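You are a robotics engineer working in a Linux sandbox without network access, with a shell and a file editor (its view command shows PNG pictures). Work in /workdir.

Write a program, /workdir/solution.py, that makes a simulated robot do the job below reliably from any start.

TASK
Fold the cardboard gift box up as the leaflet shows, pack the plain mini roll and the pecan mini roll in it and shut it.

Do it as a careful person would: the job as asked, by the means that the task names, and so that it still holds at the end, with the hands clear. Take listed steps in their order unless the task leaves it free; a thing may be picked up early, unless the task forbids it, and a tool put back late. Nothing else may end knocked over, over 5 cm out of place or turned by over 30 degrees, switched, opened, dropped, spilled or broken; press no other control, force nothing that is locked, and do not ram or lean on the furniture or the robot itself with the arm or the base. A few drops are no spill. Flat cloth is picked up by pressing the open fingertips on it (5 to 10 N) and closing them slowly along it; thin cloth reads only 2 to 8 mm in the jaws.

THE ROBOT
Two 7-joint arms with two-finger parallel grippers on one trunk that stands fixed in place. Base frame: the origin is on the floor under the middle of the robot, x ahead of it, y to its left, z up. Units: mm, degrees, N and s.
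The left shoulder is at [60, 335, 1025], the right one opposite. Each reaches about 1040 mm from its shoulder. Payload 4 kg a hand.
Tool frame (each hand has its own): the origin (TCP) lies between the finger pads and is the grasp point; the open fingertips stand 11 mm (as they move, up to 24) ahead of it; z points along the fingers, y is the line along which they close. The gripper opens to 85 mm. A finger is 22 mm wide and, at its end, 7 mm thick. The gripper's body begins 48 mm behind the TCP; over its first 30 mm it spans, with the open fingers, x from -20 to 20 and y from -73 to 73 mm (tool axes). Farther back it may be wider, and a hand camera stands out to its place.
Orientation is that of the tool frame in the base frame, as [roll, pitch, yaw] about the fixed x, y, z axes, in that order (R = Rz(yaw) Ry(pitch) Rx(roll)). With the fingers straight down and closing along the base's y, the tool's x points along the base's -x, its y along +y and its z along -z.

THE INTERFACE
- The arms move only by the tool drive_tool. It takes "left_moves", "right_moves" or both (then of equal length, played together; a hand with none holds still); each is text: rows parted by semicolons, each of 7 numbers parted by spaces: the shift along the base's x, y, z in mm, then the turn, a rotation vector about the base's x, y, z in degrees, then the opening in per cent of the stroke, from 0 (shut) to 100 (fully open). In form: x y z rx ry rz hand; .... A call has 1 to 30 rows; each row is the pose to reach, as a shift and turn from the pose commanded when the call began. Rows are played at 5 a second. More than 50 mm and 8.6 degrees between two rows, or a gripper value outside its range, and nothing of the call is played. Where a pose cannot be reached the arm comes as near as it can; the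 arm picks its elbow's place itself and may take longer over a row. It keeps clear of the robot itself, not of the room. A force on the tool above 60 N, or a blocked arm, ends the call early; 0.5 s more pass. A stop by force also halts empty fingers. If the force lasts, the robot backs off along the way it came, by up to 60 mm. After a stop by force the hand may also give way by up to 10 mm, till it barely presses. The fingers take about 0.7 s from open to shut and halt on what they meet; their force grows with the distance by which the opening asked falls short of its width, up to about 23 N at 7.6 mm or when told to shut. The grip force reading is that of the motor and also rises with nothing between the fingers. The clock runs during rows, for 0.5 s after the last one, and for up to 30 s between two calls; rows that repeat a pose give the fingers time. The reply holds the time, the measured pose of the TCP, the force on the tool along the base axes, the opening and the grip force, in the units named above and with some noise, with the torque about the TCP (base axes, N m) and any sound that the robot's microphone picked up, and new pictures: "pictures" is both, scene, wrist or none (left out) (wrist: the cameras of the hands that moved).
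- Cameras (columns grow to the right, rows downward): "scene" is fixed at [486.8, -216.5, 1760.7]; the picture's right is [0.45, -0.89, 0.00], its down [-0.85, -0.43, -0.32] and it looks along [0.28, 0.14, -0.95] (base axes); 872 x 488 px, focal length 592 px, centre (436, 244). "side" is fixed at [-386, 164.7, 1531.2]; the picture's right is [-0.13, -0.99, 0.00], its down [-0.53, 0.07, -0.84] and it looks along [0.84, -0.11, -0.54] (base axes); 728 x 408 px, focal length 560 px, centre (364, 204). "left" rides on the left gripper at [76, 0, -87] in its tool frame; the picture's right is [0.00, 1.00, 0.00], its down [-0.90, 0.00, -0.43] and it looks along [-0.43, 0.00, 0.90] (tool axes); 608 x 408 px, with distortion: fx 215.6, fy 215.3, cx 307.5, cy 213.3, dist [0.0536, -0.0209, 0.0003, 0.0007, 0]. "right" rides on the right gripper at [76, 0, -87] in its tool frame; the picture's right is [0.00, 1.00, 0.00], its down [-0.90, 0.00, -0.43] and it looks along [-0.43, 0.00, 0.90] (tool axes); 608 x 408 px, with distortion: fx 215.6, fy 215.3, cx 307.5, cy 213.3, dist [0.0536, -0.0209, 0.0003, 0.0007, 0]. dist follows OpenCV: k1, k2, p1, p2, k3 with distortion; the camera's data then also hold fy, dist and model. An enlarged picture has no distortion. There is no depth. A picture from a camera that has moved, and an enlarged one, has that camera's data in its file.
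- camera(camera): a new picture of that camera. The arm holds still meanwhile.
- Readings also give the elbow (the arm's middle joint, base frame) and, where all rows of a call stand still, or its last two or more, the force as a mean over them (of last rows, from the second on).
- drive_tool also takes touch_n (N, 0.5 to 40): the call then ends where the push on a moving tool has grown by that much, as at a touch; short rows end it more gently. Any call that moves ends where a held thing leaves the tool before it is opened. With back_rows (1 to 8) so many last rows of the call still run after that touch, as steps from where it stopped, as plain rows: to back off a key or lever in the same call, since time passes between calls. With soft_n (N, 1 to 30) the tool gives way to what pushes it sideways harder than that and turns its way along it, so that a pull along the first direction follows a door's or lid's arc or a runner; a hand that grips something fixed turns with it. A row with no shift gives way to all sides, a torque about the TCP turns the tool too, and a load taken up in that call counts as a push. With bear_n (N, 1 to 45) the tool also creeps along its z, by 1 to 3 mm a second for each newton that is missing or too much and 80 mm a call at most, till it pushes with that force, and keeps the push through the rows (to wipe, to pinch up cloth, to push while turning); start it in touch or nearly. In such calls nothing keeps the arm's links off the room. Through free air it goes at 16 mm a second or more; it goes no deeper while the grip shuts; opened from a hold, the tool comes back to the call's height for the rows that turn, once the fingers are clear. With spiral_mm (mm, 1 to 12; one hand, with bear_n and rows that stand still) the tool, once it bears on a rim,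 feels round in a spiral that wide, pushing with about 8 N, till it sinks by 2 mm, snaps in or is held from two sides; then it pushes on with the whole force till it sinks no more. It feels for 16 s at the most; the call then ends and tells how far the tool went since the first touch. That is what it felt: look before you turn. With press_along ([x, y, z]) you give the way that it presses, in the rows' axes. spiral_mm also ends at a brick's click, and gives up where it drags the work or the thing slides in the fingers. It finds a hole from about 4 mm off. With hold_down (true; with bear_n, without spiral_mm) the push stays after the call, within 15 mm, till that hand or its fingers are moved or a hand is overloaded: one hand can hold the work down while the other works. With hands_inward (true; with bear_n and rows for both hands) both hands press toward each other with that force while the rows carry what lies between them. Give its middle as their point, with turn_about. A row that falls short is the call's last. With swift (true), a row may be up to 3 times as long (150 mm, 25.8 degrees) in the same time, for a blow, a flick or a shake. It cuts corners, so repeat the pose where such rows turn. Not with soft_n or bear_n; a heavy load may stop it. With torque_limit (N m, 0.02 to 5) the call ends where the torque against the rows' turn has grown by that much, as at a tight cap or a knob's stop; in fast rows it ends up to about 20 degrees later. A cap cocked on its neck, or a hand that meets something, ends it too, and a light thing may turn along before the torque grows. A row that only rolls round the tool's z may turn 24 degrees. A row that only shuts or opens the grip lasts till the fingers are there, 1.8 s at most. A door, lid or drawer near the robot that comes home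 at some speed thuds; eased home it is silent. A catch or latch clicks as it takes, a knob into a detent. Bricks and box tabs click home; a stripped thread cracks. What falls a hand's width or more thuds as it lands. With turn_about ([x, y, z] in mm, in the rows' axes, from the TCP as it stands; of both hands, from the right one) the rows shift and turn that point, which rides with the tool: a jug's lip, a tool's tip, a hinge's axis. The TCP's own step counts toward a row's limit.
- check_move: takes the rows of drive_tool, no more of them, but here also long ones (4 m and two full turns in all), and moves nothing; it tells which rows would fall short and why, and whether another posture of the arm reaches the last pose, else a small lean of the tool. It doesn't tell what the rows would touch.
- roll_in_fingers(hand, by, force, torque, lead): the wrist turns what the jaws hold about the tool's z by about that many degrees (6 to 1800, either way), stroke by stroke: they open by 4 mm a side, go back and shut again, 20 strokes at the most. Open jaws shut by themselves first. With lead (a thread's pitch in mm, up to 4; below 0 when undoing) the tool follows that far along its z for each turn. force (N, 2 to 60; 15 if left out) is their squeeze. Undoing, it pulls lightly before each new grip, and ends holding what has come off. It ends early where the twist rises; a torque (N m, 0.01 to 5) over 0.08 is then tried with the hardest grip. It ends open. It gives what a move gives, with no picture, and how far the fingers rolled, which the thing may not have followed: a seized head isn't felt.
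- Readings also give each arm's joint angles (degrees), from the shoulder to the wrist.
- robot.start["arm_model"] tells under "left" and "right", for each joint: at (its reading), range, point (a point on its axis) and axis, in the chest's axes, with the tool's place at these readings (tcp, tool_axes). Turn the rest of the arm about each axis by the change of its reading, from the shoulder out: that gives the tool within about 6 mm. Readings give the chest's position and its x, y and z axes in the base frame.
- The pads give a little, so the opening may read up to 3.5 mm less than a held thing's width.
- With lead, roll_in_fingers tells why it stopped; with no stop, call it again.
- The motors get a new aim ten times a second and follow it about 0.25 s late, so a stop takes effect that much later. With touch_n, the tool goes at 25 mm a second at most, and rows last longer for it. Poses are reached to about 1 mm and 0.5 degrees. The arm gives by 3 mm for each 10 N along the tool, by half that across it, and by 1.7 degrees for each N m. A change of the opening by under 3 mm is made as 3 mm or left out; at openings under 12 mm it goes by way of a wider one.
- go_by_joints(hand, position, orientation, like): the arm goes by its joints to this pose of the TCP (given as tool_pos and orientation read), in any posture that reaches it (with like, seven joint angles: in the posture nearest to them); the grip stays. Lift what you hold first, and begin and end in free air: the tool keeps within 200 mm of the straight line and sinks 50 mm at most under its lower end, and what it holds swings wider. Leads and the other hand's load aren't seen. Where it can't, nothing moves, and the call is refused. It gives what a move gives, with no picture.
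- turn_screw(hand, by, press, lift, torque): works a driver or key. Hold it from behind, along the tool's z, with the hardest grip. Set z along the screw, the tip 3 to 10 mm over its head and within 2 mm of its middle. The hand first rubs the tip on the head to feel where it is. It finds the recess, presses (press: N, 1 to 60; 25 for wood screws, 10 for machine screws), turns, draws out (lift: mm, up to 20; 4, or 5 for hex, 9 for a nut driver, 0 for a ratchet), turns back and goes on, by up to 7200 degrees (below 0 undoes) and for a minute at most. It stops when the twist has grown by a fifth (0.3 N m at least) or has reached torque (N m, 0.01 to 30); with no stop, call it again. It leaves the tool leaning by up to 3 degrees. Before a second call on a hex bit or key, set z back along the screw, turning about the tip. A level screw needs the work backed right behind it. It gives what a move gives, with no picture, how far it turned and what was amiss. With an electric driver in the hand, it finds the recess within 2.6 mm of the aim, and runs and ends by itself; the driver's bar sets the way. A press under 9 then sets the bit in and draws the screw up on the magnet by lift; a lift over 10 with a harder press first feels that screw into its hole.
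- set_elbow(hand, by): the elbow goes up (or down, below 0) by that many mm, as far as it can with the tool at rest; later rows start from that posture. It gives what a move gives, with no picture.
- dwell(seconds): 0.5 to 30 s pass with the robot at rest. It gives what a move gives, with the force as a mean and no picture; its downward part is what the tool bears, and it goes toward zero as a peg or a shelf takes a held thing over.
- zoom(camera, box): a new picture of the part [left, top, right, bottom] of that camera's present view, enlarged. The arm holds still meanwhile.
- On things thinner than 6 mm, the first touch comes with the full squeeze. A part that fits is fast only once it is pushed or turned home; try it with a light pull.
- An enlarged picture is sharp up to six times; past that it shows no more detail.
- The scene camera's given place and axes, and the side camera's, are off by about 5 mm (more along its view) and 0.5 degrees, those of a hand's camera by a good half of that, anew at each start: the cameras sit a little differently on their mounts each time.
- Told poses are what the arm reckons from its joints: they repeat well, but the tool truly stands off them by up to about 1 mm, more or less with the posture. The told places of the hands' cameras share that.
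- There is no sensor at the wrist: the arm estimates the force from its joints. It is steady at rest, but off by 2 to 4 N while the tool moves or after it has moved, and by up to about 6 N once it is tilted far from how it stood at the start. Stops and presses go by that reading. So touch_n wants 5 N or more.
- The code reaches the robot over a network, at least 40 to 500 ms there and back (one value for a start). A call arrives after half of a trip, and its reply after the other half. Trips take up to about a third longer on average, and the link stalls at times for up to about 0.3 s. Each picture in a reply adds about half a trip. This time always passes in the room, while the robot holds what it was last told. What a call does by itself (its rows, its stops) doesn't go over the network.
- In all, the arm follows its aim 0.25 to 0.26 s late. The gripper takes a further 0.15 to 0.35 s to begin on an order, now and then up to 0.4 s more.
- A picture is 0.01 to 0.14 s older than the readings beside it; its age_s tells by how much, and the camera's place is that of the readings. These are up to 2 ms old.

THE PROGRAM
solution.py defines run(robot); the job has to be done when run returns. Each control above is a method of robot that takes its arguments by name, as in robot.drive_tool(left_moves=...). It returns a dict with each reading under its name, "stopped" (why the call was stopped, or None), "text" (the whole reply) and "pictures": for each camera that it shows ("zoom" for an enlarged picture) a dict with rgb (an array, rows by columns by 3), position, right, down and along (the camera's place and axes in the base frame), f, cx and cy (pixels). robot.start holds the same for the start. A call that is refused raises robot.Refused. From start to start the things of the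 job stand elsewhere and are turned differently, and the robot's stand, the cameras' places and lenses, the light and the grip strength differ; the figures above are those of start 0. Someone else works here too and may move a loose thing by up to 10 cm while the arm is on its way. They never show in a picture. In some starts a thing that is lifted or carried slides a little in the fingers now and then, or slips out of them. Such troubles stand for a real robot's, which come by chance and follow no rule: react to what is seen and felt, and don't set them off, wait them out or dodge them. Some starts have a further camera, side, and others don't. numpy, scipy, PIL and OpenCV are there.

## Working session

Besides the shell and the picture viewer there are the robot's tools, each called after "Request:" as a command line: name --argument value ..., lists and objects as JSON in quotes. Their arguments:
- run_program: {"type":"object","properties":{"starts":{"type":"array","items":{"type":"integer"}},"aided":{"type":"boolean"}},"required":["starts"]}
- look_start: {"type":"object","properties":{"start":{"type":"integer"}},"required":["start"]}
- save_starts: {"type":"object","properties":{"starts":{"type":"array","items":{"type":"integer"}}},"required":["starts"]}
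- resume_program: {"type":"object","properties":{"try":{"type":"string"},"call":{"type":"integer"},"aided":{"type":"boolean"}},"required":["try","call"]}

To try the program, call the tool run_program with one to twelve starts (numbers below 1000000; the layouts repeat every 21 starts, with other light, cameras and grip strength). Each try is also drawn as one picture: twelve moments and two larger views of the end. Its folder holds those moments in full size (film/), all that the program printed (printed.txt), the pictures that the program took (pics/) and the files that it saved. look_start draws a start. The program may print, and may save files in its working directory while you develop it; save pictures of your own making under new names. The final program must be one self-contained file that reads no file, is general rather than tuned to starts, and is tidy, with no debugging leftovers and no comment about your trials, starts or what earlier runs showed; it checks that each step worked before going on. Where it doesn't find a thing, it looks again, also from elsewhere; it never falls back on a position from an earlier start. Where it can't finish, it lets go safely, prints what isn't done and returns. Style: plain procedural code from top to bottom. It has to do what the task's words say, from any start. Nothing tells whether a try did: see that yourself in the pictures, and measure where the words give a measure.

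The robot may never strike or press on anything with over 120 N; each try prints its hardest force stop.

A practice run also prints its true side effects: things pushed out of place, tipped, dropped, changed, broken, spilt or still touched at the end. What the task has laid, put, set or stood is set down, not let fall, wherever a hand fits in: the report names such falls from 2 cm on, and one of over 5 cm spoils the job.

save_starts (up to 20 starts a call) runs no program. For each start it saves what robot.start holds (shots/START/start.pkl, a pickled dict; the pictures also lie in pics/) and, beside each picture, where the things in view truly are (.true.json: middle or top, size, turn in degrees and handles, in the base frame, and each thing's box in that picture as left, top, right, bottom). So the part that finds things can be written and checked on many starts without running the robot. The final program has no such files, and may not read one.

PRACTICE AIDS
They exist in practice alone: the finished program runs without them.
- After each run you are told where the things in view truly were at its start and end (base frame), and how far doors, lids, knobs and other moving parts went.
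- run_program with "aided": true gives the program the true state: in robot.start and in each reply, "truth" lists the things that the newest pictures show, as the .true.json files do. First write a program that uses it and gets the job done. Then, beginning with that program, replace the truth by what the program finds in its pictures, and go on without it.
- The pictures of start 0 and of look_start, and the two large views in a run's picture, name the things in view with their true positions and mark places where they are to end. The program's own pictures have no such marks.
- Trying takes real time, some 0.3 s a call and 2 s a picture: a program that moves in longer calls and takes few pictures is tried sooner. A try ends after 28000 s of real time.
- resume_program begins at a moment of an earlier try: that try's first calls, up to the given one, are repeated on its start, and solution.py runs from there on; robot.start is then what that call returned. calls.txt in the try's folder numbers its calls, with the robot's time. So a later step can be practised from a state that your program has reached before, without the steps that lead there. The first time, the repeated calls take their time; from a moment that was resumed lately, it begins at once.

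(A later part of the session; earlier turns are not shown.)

View /workdir/my/a.png

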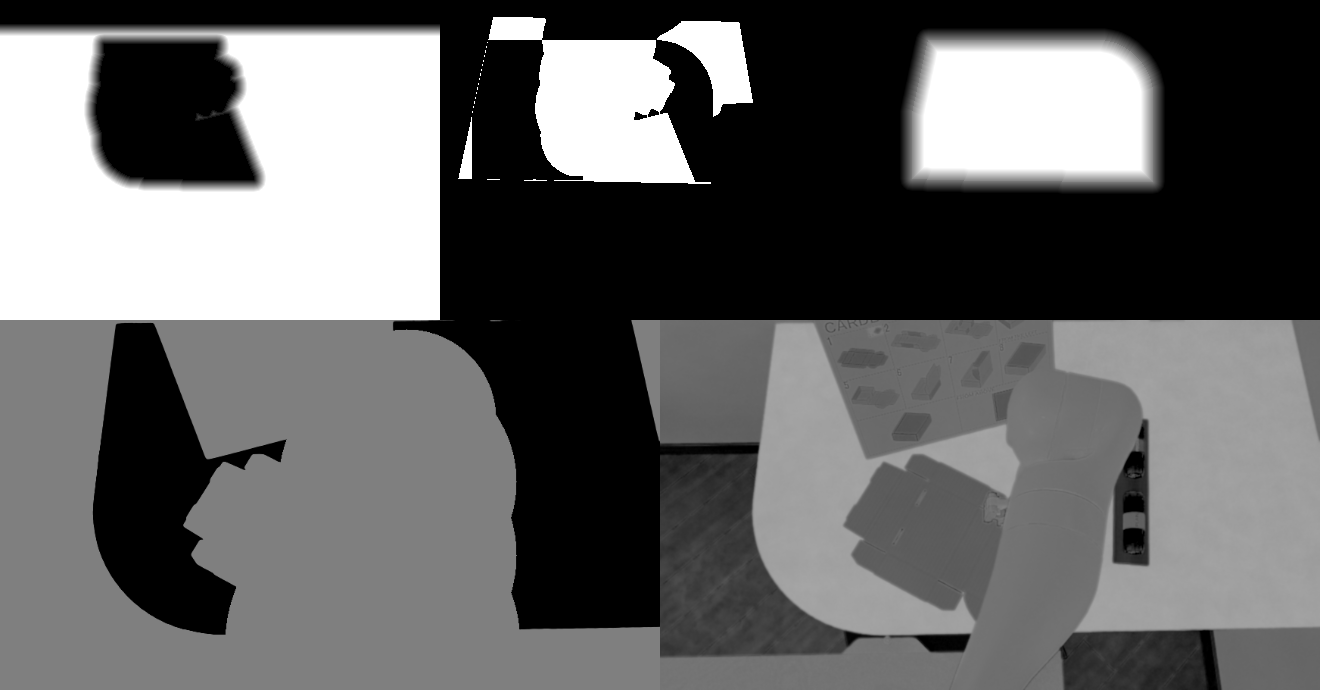

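```bash
cd /workdir; ls; wc -l lib/*; cat lib/a_base.py lib/b_box.py
```

```text
all.sh
dbg.py
ed.py
fake.py
last.sh
lg.sh
lib
log.txt
mk.sh
my
old
pics
rec.py
rp.py
runs
shots
solution.py
src
start0
sum.sh
t_cal.py
t_insp.py
t_model.py
t_roll.py
t_roll2.py
t_rollcol.py
t_rollpics.py
t_room.py
tr.sh
  345 lib/a_base.py
   72 lib/b_box.py
  219 lib/c_room.py
  418 lib/d_sight.py
  272 lib/e_plan.py
  279 lib/f_ops.py
  233 lib/g_rolls.py
   67 lib/h_main.py
   92 lib/x_dev.py
 1997 total
import itertools
import re
from collections import Counter
from contextlib import suppress

import cv2
import numpy as np
from scipy.optimize import least_squares
from scipy.spatial import cKDTree
from scipy.spatial.transform import Rotation

HANDS = ("left", "right")
OTHER = {"left": "right", "right": "left"}
X, Y, Z = np.eye(3)
TABLE = 740.0

# What is known of the robot and the room while the job runs.
state = {}


class Trouble(Exception):
    """A step cannot be carried out."""


# ---------------------------------------------------------------- poses (4 x 4 matrices)

def unit(vector):
    vector = np.asarray(vector, float)
    return vector / np.linalg.norm(vector)


def shift(x=0.0, y=0.0, z=0.0):
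    pose = np.eye(4)
    pose[:3, 3] = x, y, z
    return pose


def turn(axis, degrees, about=(0, 0, 0)):
    pose = np.eye(4)
    pose[:3, :3] = cv2.Rodrigues(unit(axis) * np.radians(degrees))[0]
    pose[:3, 3] = about - pose[:3, :3] @ about
    return pose


def aim(point, along, across):
    """The pose at a point whose z runs along one direction and whose y runs across."""
    along = unit(along)
    across = unit(across - along * np.dot(across, along))
    pose = shift(*point)
    pose[:3, :3] = np.column_stack([np.cross(across, along), across, along])
    return pose


def carry(pose, points):
    """Points taken along by a pose, or by each of several."""
    origin = pose[..., :3, 3] if pose.ndim == 2 else pose[..., None, :3, 3]
    return np.asarray(points, float) @ np.swapaxes(pose[..., :3, :3], -1, -2) + origin


def flat_pose(x, y, yaw):
    """The pose, or poses, of something that lies on the table."""
    x, y, yaw = np.broadcast_arrays(x, y, np.radians(yaw))
    pose = np.tile(shift(z=TABLE), (*x.shape, 1, 1))
    pose[..., 0, 0], pose[..., 0, 1], pose[..., 0, 3] = np.cos(yaw), -np.sin(yaw), x
    pose[..., 1, 0], pose[..., 1, 1], pose[..., 1, 3] = np.sin(yaw), np.cos(yaw), y
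    return pose


def yaw_of(pose):
    return np.degrees(np.arctan2(pose[..., 1, 0], pose[..., 0, 0]))


def place_of(pose):
    return np.array([*pose[:2, 3], yaw_of(pose)])


def wrapped(degrees):
    return (degrees + 180) % 360 - 180


def turn_between(first, second):
    """The rotation vector, in degrees, that takes one pose to another."""
    return np.degrees(Rotation.from_matrix(second[:3, :3] @ first[:3, :3].T).as_rotvec())


def between(first, second, step=45.0, swing=8.0):
    """Poses on the straight way from one pose to another, without the first."""
    way, spin = second[:3, 3] - first[:3, 3], turn_between(first, second)
    count = int(max(1, np.ceil(np.linalg.norm(way) / step), np.ceil(np.linalg.norm(spin) / swing)))
    parts = np.arange(1, count + 1)[:, None] / count
    poses = np.tile(first, (count, 1, 1))
    poses[:, :3, 3] += parts * way
    poses[:, :3, :3] = Rotation.from_rotvec(parts * np.radians(spin)).as_matrix() @ first[:3, :3]
    return list(poses)


# ---------------------------------------------------------------- the arms

UPPER_ARM, FOREARM, WRIST_TO_TCP = 420.8, 314.4, 309.5
SHOULDER = {"left": np.array([60.0, 335, 1025]), "right": np.array([60.0, -335, 1025])}
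REST = {hand: aim(SHOULDER[hand] * [1, 1.17, 1] + (270, 0, 35), -Z, -Y) for hand in HANDS}
REST_JOINTS = [0, -4, 0, 108, 0, 76, 12]
REACH = 724.0
STROKE = 85.0
PAD = 22.0
HALF_TURN = turn(Z, 180)
IMPOSSIBLE = 10.0

# Balls (x, y, z, radius in the tool frame) that cover a hand; the first six ride with the fingers.
HAND_BALLS = np.array([
    [0, 4, 8, 13], [0, -4, 8, 13], [0, 9, -20, 17], [0, -9, -20, 17], [0, 40, -56, 24], [0, -40, -56, 24],
    [0, 0, -62, 28], [0, 0, -98, 44], [0, 0, -138, 46], [0, 0, -180, 48], [0, 0, -225, 48],
    [0, 0, -270, 50], [0, 0, -310, 56], [79, 0, -97, 30], [45, 0, -118, 24], [63, 24, -152, 38],
    [63, -24, -152, 38], [-50, 0, -102, 24]], float)
BALL_TRAVEL = np.array([.5, -.5, .5, -.5, .17, -.17] + [0] * 12)
RADII = np.concatenate([HAND_BALLS[:, 3], [70] * 4, [85], [75] * 5])


def tip(opening):
    """How far the fingertips stand ahead of the TCP."""
    return float(np.interp(opening, [0, 20, 40, 60, 70, 85], [24.3, 23.9, 22.0, 18.3, 15.8, 11.0]))


def posture(hand, poses):
    """With the elbow up: wrist, elbow, the wrist's distance, and the elbow's and wrist's angles."""
    wrist = poses[..., :3, 3] - WRIST_TO_TCP * poses[..., :3, 2]
    way = wrist - SHOULDER[hand]
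    distance = np.linalg.norm(way, axis=-1, keepdims=True)
    way = way / distance
    span = np.clip(distance, 150, UPPER_ARM + FOREARM - 1)
    ahead = (UPPER_ARM ** 2 - FOREARM ** 2 + span ** 2) / (2 * span)
    side = np.cross(Z, way)
    side /= np.linalg.norm(side, axis=-1, keepdims=True)
    upper = ahead * way + np.sqrt(UPPER_ARM ** 2 - ahead ** 2) * np.cross(way, side)
    lower = (span * way - upper) / FOREARM
    local = np.stack([np.cross(side, lower), side, lower], -2) @ poses[..., :3, :3]
    angles = np.degrees([np.arccos(np.clip((upper * lower).sum(-1) / UPPER_ARM, -1, 1)),
                         np.arctan2(local[..., 1, 2], local[..., 0, 2]),
                         np.arccos(np.clip(local[..., 2, 2], -1, 1)),
                         np.arctan2(-local[..., 2, 1], local[..., 2, 0])])
    return wrist, SHOULDER[hand] + upper, distance[..., 0], angles


def balls(hand, poses, opening=0.0, elbow=None):
    """For each pose, the centres of the balls that cover the whole arm."""
    wrist, raised = posture(hand, poses)[:2]
    wrist, elbow = wrist[..., None, :], (raised if elbow is None else elbow)[..., None, :]
    parts = np.arange(1, 6)[:, None] / 5
    return np.concatenate([carry(poses, HAND_BALLS[:, :3] + np.multiply.outer(opening, np.outer(BALL_TRAVEL, Y))),
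                           wrist + parts * (elbow - wrist), elbow + parts * (SHOULDER[hand] - elbow)], -2)


def arm_gap(first, second):
    """The least room between each of the first balls' runs (last axes: pose, ball) and all the second."""
    radii = np.resize(RADII[:second.shape[-2]], second.size // 3)
    second = second.reshape(-1, 3)
    squares = (first ** 2).sum(-1)[..., None] + (second ** 2).sum(1) - 2 * first @ second.T
    return ((np.sqrt(np.maximum(squares, 0)) - radii).min(-1) - RADII[:first.shape[-2]]).min((-1, -2))


def block_gap(centres, block, radii=RADII):
    """The least room between each run of balls and a block, given as its pose and its two corners."""
    pose, low, high = block
    local = (centres - pose[:3, 3]) @ pose[:3, :3]
    outside = np.maximum(np.maximum(low - local, local - high), 0)
    return (np.linalg.norm(outside, axis=-1) - radii).min((-1, -2))


def shortfall(spare):
    """The cost of a margin: nothing from 1 up, 10 and more once it is used up."""
    return np.where(spare >= 0, 3 * np.maximum(1 - spare, 0) ** 2, IMPOSSIBLE - spare)


def joint_strain(hand, runs, reach=REACH):
    """How near to its limits an arm comes in each run of poses."""
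    distance, (elbow, twist, bend, roll) = posture(hand, runs)[2:]
    twist, roll = (abs(np.unwrap(angle, period=360)).max(-1) for angle in (twist, roll))
    return sum(map(shortfall, [(reach - distance.max(-1)) / 25, (140 - elbow.max(-1)) / 15, (150 - twist) / 30,
                               (116 - bend.max(-1)) / 12, (bend.min(-1) - 12) / 15, (174 - roll) / 20]))


def strain(hand, runs, opening=0.0, blocks=None, reach=REACH):
    """How badly an arm manages each run of poses in the room: below 1 with ease, from 10 on not at all."""
    runs = np.asarray(runs)
    centres = balls(hand, runs, opening)
    gap = np.min([block_gap(centres, block) for block in blocks or state["blocks"].values()], 0)
    height = (centres[..., 4:, 2] - RADII[4:]).min((-1, -2)) - TABLE
    return joint_strain(hand, runs, reach) + shortfall((gap - 10) / 30) + shortfall(height / 8)


# ---------------------------------------------------------------- driving

def call(control, **arguments):
    reply = getattr(state["robot"], control)(**arguments)
    state["reply"].update(reply)
    state["clicks"] += sum(line.count("click") for line in reply["text"].splitlines() if line.startswith("heard"))
    return reply


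def measured(hand):
    pose = shift(*state["reply"][hand + "_tool_pos"])
    pose[:3, :3] = Rotation.from_euler("xyz", state["reply"][hand + "_orientation"], degrees=True).as_matrix()
    return pose


def given(hand):
    """How far a hand has given way to its load."""
    return (measured(hand) - state["aim"][hand])[:3, 3]


def force(hand):
    return np.array(state["reply"][hand + "_contact_force"])


def width(hand):
    return state["reply"][hand + "_grip_width"]


def move(hand, *poses, opening=None, step=45.0, swing=8.0, may_stop=False, **options):
    """Take a hand through poses, with one opening (mm) or one for each pose."""
    goals = list(zip(poses, np.broadcast_to(state["opening"][hand] if opening is None else opening, len(poses))))
    while goals:
        start, rows = state["aim"][hand], []
        for (last, _), (pose, gap) in zip([(start, None), *goals], goals):
            rows += [(part, gap) for part in between(last, pose, step, swing)]
        text = ";".join(" ".join("%.2f" % n for n in (*(pose - start)[:3, 3], *turn_between(start, pose), gap / STROKE * 100))
                        for pose, gap in rows[:30])
        reply = call("drive_tool", pictures="none", **{hand + "_moves": text}, **options)
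        stopped, short = reply["stopped"], "out of reach" in reply["text"]
        state["aim"][hand], state["opening"][hand] = rows[:30][-1]
        if stopped or short or "bear_n" in options:
            state["aim"][hand] = measured(hand)
        if stopped and state["holder"] == OTHER[hand]:
            press_again(OTHER[hand])
        brushed = re.match(r"stopped in row (\d+).*left the tool", stopped or "")
        if short or stopped and not (brushed or may_stop):
            raise Trouble("a move ended early: %s" % (stopped or "out of reach"))
        if stopped and may_stop:
            return
        goals = rows[int(brushed[1]):] or rows[-1:] if brushed else rows[30:]


def press_again(hand):
    """A stop takes the load off both hands: put it back on the one that was holding the work."""
    wanted, state["aim"][hand] = state["aim"][hand], measured(hand)
    if np.linalg.norm((wanted - state["aim"][hand])[:3, 3]) > 3:
        move(hand, wanted, step=5)


def grip(hand, opening):
    """Open or shut the fingers where the hand stands."""
    move(hand, *[state["aim"][hand]] * 3, opening=opening)


def nudge(hand, way, **options):
    move(hand, shift(*way) @ state["aim"][hand], **options)


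def swing_over(hand, first, second):
    """Poses from one to another, rolled the way round that the wrist allows."""
    axis = np.cross(first[:3, 2], second[:3, 2]) + 1e-9 * X
    tilt = np.degrees(np.arccos(np.clip(first[:3, 2] @ second[:3, 2], -1, 1)))
    roll = yaw_of(np.linalg.inv(turn(axis, tilt) @ first) @ second)
    _, twist, bend, spin = posture(hand, np.array([first, second]))[3]
    change = spin[1] - spin[0] + (twist[1] - twist[0]) * np.cos(np.radians(bend.mean()))
    roll += 360 * np.round((change - roll) / 360)
    way = second[:3, 3] - first[:3, 3]
    count = int(max(1, np.ceil(np.linalg.norm(way) / 42), np.ceil(np.hypot(tilt, roll) / 7.8)))
    poses = [turn(axis, tilt * k / count) @ first @ turn(Z, roll * k / count) for k in range(1, count + 1)]
    for k, pose in enumerate(poses, 1):
        pose[:3, 3] = first[:3, 3] + way * k / count
    return poses


def route(hand, goal, opening):
    """The best way through free air to a pose, and its cost."""
    start = state["aim"][hand]
    other = balls(OTHER[hand], state["aim"][OTHER[hand]], state["opening"][OTHER[hand]])
    blocks = obstacles()
    ends = balls(hand, np.array([start, goal]), opening)
    room = min(25.0, arm_gap(ends, other) / 2 - 3)
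    floor = strain(hand, [[start], [goal]], opening, blocks).max()
    toward_shoulder = unit((SHOULDER[hand] - (start + goal)[:3, 3] / 2) * [1, 1, 0])
    sideways = np.cross(Z, toward_shoulder)
    best = (np.inf, None)
    for rise, back, aside in itertools.product((0, 70, 160, 260), (0, 100, 200), (0, 120, -120)):
        detour = rise * Z + back * toward_shoulder + aside * sideways
        if np.linalg.norm(detour) / 200 > best[0]:
            continue
        stops = [start, shift(*detour) @ start, shift(*detour) @ goal, goal] if detour.any() else [start, goal]
        poses = [pose for leg in zip(stops, stops[1:]) for pose in swing_over(hand, *leg)]
        cost = np.linalg.norm(detour) / 200 + max(0, strain(hand, poses, opening, blocks) - floor)
        cost += shortfall((arm_gap(balls(hand, np.array(poses), opening), other) - room) / 50)
        if hand in state["loads"]:
            load = carry(np.array(poses) @ state["loads"][hand], ROLL_CORE)
            cost += shortfall((min(block_gap(load, block, 21) for block in blocks) - 4) / 12)
        best = min(best, (cost, poses), key=lambda entry: entry[0])
    return best


def travel(hand, goal, opening=None):
    """Go through free air to a pose, and keep the elbow up."""
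    opening = state["opening"][hand] if opening is None else opening
    for _ in range(3):
        raise_elbow(hand)
        state["aim"][hand] = measured(hand)
        if abs(state["aim"][hand] - goal).max() < 1 and np.linalg.norm(turn_between(state["aim"][hand], goal)) < 1:
            return grip(hand, opening)
        cost, poses = route(hand, goal, max(opening, state["opening"][hand]))
        if cost >= 3 and OTHER[hand] not in state["busy"]:
            state["busy"].add(hand)
            park(OTHER[hand])
            state["busy"].discard(hand)
            cost, poses = route(hand, goal, max(opening, state["opening"][hand]))
        if cost >= IMPOSSIBLE:
            break
        try:
            for first in range(0, len(poses), 10):
                move(hand, *poses[first:first + 10], opening=opening)
                raise_elbow(hand)
        except Trouble:
            if "at its end" in state["reply"]["text"]:
                unwind(hand)
            continue
        state["aim"][hand] = measured(hand)
        return
    raise Trouble("no free way for the %s hand" % hand)


def raise_elbow(hand):
    lack = posture(hand, measured(hand))[1][2] - state["reply"][hand + "_elbow"][2]
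    if lack > 8:
        call("set_elbow", hand=hand, by=float(lack))


def unwind(hand):
    """Free an arm whose joints have run to an end, by taking it to its resting posture."""
    with suppress(state["robot"].Refused):
        call("go_by_joints", hand=hand, position=REST[hand][:3, 3].tolist(), orientation=[180, 0, 0], like=REST_JOINTS)


def park(hand):
    """Take a hand out of the way."""
    if np.linalg.norm((state["aim"][hand] - REST[hand])[:3, 3]) > 5:
        travel(hand, REST[hand])


# ---------------------------------------------------------------- the carton
# The box frame lies on the table under the middle of the base: x runs along the back wall, y towards the lid.

CARD = 3.0


def mirrored(half):
    return half + [(-x, y) for x, y in reversed(half)]


# Each panel: the panel it hangs on, a point of its crease, the way it extends, and its outline in the flat blank.
PANELS = {
    "base": (None, None, None, mirrored([(84, -61.6), (84, 61.7)])),
    "front wall": ("base", (0, -61.6), -Y, mirrored([(85.5, -61.6), (85.5, -110.6)])),
    "wall top": ("front wall", (0, -110.6), -Y, mirrored([(82, -110.6), (82, -117.2)])),
    "inner wall": ("wall top", (0, -117.2), -Y, mirrored([(82, -117.2), (78.5, -164.7)])),
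    "back wall": ("base", (0, 61.7), Y, mirrored([(84.5, 61.7), (84.5, 110.6)])),
    "lid": ("back wall", (0, 110.6), Y, mirrored([(80, 110.6), (80, 223.8)])),
    "flap": ("lid", (0, 223.8), Y, mirrored([(75, 223.8), (63.5, 264.8)])),
}
SIDES = {"left": -1, "right": 1}
for _name, _s in SIDES.items():
    PANELS[_name + " side"] = ("base", (84 * _s, 0), X * _s, [
        (x * _s, y) for x, y in [(84, -58.2), (133.3, -58.2), (133.3, 58.2), (84, 58.2)]])
    PANELS[_name + " front ear"] = (_name + " side", (109 * _s, -58.2), -Y, [
        (x * _s, y) for x, y in [(87, -58.2), (87, -118.4), (121, -118.4), (131.5, -98), (131.5, -58.2)]])
    PANELS[_name + " back ear"] = (_name + " side", (109 * _s, 58.2), Y, [
        (x * _s, y) for x, y in [(87, 58.2), (87, 115.2), (121, 115.2), (131.5, 95.5), (131.5, 58.2)]])
    PANELS[_name + " wing"] = ("lid", (79.5 * _s, 170), X * _s, [
        (x * _s, y) for x, y in [(80, 118), (88, 119), (97.5, 124), (106, 135), (120.7, 159), (120.7, 201.5), (80, 217.5)]])
LID = ["back wall", "lid", "flap", "left wing", "right wing"]
TRAY = [name for name in PANELS if name not in LID]
MAST = {"mast": (np.eye(4), np.array([-100, -110, 0]), np.array([110, 110, 2000]))}


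def fold(name):
    """How far a panel is known to be bent at its crease."""
    return state["folds"].get(name, 0)


def locked(folds):
    """Whether the front wall is rolled over the ears and holds the tray together."""
    return folds.get("front wall", 0) > 80 and folds.get("wall top", 0) > 60


def panel_pose(name, folds):
    """What takes a panel's points from the flat blank to their place in the box frame."""
    parent, crease, way, _ = PANELS[name]
    if parent is None:
        return np.eye(4)
    return panel_pose(parent, folds) @ turn(np.cross(way, Z), folds.get(name, 0), np.array([*crease, CARD / 2]))


def outline(name, folds, height=CARD / 2):
    return carry(panel_pose(name, folds), [(x, y, height) for x, y in PANELS[name][3]])


def carton_blocks():
    """Two blocks that hold the carton as it is folded now: one round the tray and one round the lid."""
    parts = [np.concatenate([outline(name, state["folds"]) for name in names]) for names in (TRAY, LID)]
    return [(state["box"], corners.min(0) - [0, 0, 50], corners.max(0)) for corners in parts]


def carton_top():
    return max(high[2] for _, _, high in carton_blocks())


def obstacles(*besides):
    blocks = [block for name, block in state["blocks"].items() if name not in besides]
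    return blocks + (carton_blocks() if "box" in state else [])
```

```bash
cd /workdir; cat lib/c_room.py
```

```text
# ---------------------------------------------------------------- pictures

def project(view, points):
    """Pixels and depths of points in a view."""
    local = (points - view["position"]) @ view["axes"].T
    depth = np.maximum(local[..., 2:], 1)
    return view["f"] * local[..., :2] / depth + view["centre"], depth[..., 0]


def hull(view, points):
    """The convex outline of points in a view."""
    return cv2.convexHull(np.clip(project(view, points)[0], -4000, 4000).astype(np.float32))[:, 0]


def sample(image, pixels):
    """An image's values at pixels given in rows and columns; 0 outside it."""
    if pixels.size == 0:
        return np.zeros(pixels.shape[:-1])
    return cv2.remap(image, np.clip(pixels, -9, 9999).astype(np.float32), None, cv2.INTER_LINEAR)


def painted(shape, *polygons):
    mask = np.zeros(shape[:2], np.uint8)
    for polygon in polygons:
        cv2.fillPoly(mask, [np.rint(np.asarray(polygon) * 16).astype(np.int32)], 1, shift=4)
    return mask


def covered(weights, *polygons):
    """The sum of an image's values inside polygons."""
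    mask = painted(weights.shape, *polygons)
    return cv2.mean(weights, mask)[0] * cv2.countNonZero(mask)


def corrected(view, error):
    """A view with its camera shifted (mm) and turned (degrees) along its own axes."""
    return {**view, "position": view["position"] + error[:3] @ view["axes"],
            "axes": cv2.Rodrigues(np.radians(error[3:]))[0] @ view["axes"]}


def hidden_by(hand, view):
    """The part of a view that an arm may hide."""
    mask = np.zeros(view["rgb"].shape[:2], np.uint8)
    centres = balls(hand, measured(hand), width(hand), np.array(state["reply"][hand + "_elbow"]))
    for pixel, depth, radius in zip(*project(view, centres[:7 if hand == view["camera"] else None]), RADII * 1.25 + 2):
        stretch = np.hypot(1, np.linalg.norm(pixel - view["centre"]) / view["f"])
        if depth > radius and stretch < 3:
            cv2.circle(mask, tuple(pixel.astype(int).tolist()), int(view["f"] * radius / depth * stretch), 1, -1)
    if hand == view["camera"]:
        light = view["rgb"].max(2)
        mask &= cv2.dilate((light < 0.55 * np.percentile(light, 70)).astype(np.uint8), np.ones((11, 11)))
    if hand in state["loads"]:
        mask |= painted(mask.shape, hull(view, carry(measured(hand) @ state["loads"][hand], SKIN * 1.3)))
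    return mask


def as_view(picture, camera):
    """A picture without distortion, with its colours taken against the table's and the robot masked out."""
    rgb, f, centre = picture["rgb"], picture["f"], np.array([picture["cx"], picture["cy"]])
    clear = np.ones(rgb.shape[:2], np.float32)
    if "dist" in picture:
        lens = np.array([[f, 0, centre[0]], [0, picture["fy"], centre[1]], [0, 0, 1]])
        plain = np.array([[f, 0, centre[0]], [0, f, centre[1]], [0, 0, 1]])
        rgb, clear = (cv2.undistort(image, lens, np.array(picture["dist"]), None, plain) for image in (rgb, clear))
    view = {"camera": camera, "f": f, "centre": centre, "position": np.array(picture["position"]),
            "axes": np.array([picture["right"], picture["down"], picture["along"]]),
            "rgb": cv2.GaussianBlur(rgb.astype(np.float32), (0, 0), 0.8)}
    view = corrected(view, state["lenses"].get(camera, np.zeros(6)))
    view["clear"] = clear * (1 - hidden_by("left", view)) * (1 - hidden_by("right", view))
    red, green, blue = view["rgb"].transpose(2, 0, 1) + 5
    tones = np.dstack([(blue - red) / (blue + red), np.log(red / green), np.log(blue / green)])
    table = tones[(tones[..., 0] > 0.02) & (blue > 45) & (view["clear"] > 0.99)]
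    if len(table) > 4000 or camera not in state["whites"]:
        state["whites"][camera] = np.median(table, 0) if len(table) > 500 else np.float32([0.12, -0.14, 0.1])
    tones -= state["whites"][camera]
    return {**view, "blue": tones[..., 0].copy(), "tint": tones[..., 1:]}


def look(camera):
    return as_view(call("camera", camera=camera)["pictures"][camera], camera)


def refine(score, start, steps, rounds=4):
    """Climb to the best score by ever finer steps."""
    best, moves = (score(start), np.array(start, float)), np.array(list(itertools.product((0, -1, 1), repeat=len(start))))
    for scale in 0.5 ** np.arange(rounds):
        for _ in range(20):
            step = max(((score(place), place) for place in best[1] + moves[1:] * steps * scale), key=lambda s: s[0])
            if step[0] <= best[0]:
                break
            best = step
    return best


# ---------------------------------------------------------------- the room
# Maps of the table's plane have a row for each x and a column for each y.

CELL = 5.0
MAP_CORNER = np.array([0.0, -1200.0])
MAP = np.dstack([*np.mgrid[0:1600:CELL, -1200:1000:CELL], np.full((320, 440), TABLE)])
LEAFLET = np.array([(x, y, z) for y in (-210, 210) for x, z in ((-97, 0), (0, 265), (97, 0))], float)
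ROLL = np.array([125.0, 42.0, 38.0])
ROLL_CORE = np.array([(x, 0, 0) for x in (-42, 0, 42)], float)


def cells(points):
    """Columns and rows of points on a map."""
    return ((points[..., :2] - MAP_CORNER) / CELL)[..., ::-1]


def look_up(name, points):
    """The values of one of the room's maps under points."""
    columns, rows = np.moveaxis(np.rint(cells(points)).astype(int), -1, 0)
    return state[name][np.clip(rows, 0, MAP.shape[0] - 1), np.clip(columns, 0, MAP.shape[1] - 1)]


def distance_to(mask):
    return CELL * np.minimum(cv2.distanceTransform((mask == 0).astype(np.uint8), cv2.DIST_L2, 5), sum(mask.shape))


def opened(mask, size):
    return cv2.morphologyEx(mask.astype(np.uint8), cv2.MORPH_OPEN, np.ones((size, size), np.uint8)) > 0


def from_above(view):
    """Where a view shows the table's plane, and how blue it is there."""
    pixels = project(view, MAP)[0]
    steep = view["position"][2] - TABLE > 0.42 * np.linalg.norm(MAP - view["position"], axis=2)
    return (sample(view["clear"], pixels) > 0.99) & steep, sample(view["blue"], pixels)


def onto_table(view, rays):
    """Where rays from a camera meet the table's plane."""
    drop = np.maximum(-rays[..., 2:], 0.05 * np.linalg.norm(rays, axis=-1, keepdims=True))
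    return view["position"] + rays * (view["position"][2] - TABLE) / drop


def shadow(view, corners):
    """The part of the map that something with these corners hides from a view."""
    return cv2.convexHull(cells(onto_table(view, corners - view["position"])).astype(np.float32))[:, 0]


def find_blank(bare, card):
    """The flat blank's pose, and how well its shape fits there (1 at best)."""
    best, size = (-np.inf, None), 121
    for yaw in range(0, 360, 4):
        shape = painted((size, size), *[carry(turn(Z, yaw), outline(name, {}))[:, 1::-1] / CELL + size // 2
                                        for name in PANELS]).astype(np.float32)
        rim = cv2.dilate(shape, np.ones((7, 7))) - shape
        score = (cv2.filter2D(card - 3 * bare, -1, shape, borderType=cv2.BORDER_CONSTANT)
                 + cv2.filter2D(bare - card, -1, 2 * rim, borderType=cv2.BORDER_CONSTANT)) / (shape + 2 * rim).sum()
        cell = np.unravel_index(score.argmax(), score.shape)
        best = max(best, (score[cell], flat_pose(*MAP[cell][:2], yaw)), key=lambda fit: fit[0])
    return best


def find_leaflet(views, bares, pales):
    """The place (x, y, yaw) of the standing leaflet whose outline best covers the pale part of the table in each view."""
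    weights = [pale - 2.0 * bare for bare, pale in zip(bares, pales)]

    def score(place):
        return sum(covered(weight, shadow(view, carry(flat_pose(*place), LEAFLET))) for view, weight in zip(views, weights))

    if "leaflet" in state:
        value, place = refine(score, state["leaflet"], (16, 16, 4), 2)
        return place if value > score(state["leaflet"]) + 150 else state["leaflet"]
    always = opened(sum(pales) * (sum(bares) == 0), 9)
    if not always.any():
        return None
    middle = MAP[np.unravel_index(distance_to(~always).argmax(), always.shape)][:2]
    starts = [(*(middle + (x, y)), yaw) for x in (-100, 0, 100) for y in (-100, 0, 100) for yaw in range(0, 180, 15)]
    return max((refine(score, start, (32, 32, 8)) for start in sorted(starts, key=score)[-3:]), key=lambda fit: fit[0])[1]


def map_things(views):
    """Note what stands on the table besides the carton, as far as some views show it."""
    seens, bares, pales = [], [], []
    for view in views:
        seen, blue = from_above(view)
        carton = painted(MAP.shape, *[shadow(view, carry(state["box"], outline(name, state["folds"]))) for name in PANELS])
        bares.append(opened(seen & (blue > -0.06), 3) & (state["inside"] > 0))
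        seens.append(seen & (distance_to(carton) >= 18) | bares[-1])
        pales.append(1.0 * (seens[-1] & (abs(blue + 0.22) < 0.12) & (state["inside"] > 15)))
    place = find_leaflet(views, bares, pales)
    if place is None:
        return False
    state["leaflet"], leaflet = place, flat_pose(*place)
    for half, top in ((97, 66), (73, 132), (49, 198), (25, 265)):
        state["blocks"]["leaflet", top] = (leaflet, np.array([-half, -210, 0]), np.array([half, 210, top]))
    under = painted(MAP.shape, *[cells(carry(state["box"], outline(name, state["folds"]))) for name in PANELS
                                 if outline(name, state["folds"])[:, 2].max() < 10])
    state["taken"] = np.where(np.any(seens, 0), ~np.any(bares, 0), state["taken"] & (distance_to(under) >= 18))
    state["free"] = distance_to(opened(state["taken"] & (state["inside"] > 15), 4) | (MAP[..., 0] < 120)
                                | painted(MAP.shape, cells(carry(leaflet, LEAFLET[[0, 2, 5, 3]]))))
    return True


def map_room(views):
    """Find the table, the walls, the blank and the leaflet."""
    seens, blues = zip(*map(from_above, views))
    bare = np.any([opened(seen & (blue > -0.06), 3) for seen, blue in zip(seens, blues)], 0)
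    _, labels, stats, _ = cv2.connectedComponentsWithStats(cv2.dilate(bare.astype(np.uint8), np.ones((5, 5))))
    bare &= stats[labels, cv2.CC_STAT_AREA] > 800
    card = np.any([seen & (abs(blue + 0.28) < 0.075) for seen, blue in zip(seens, blues)], 0) & ~bare
    fit, box = find_blank(bare.astype(np.float32), card.astype(np.float32))
    if fit < 0.5:
        return False
    rim = cv2.convexHull(MAP[bare][:, :2].astype(np.float32))[:, 0]
    table = painted(MAP.shape, cells(rim)) > 0
    state.update(box=box, inside=distance_to(~table) - distance_to(table), taken=table, blocks=dict(MAST))
    state.pop("leaflet", None)
    corners = np.c_[cv2.boxPoints(cv2.minAreaRect(rim)), [TABLE] * 4]
    for k, (first, second) in enumerate(zip(corners, np.roll(corners, 1, 0))):
        outward = unit(first + second - 2 * corners.mean(0))
        if all(outward @ (first - shoulder) > 120 for shoulder in SHOULDER.values()):
            state["blocks"]["wall", k] = (aim(first, outward, Z), np.array([-3000, -3000, 0]), np.full(3, 3000))
    return map_things(views)
```

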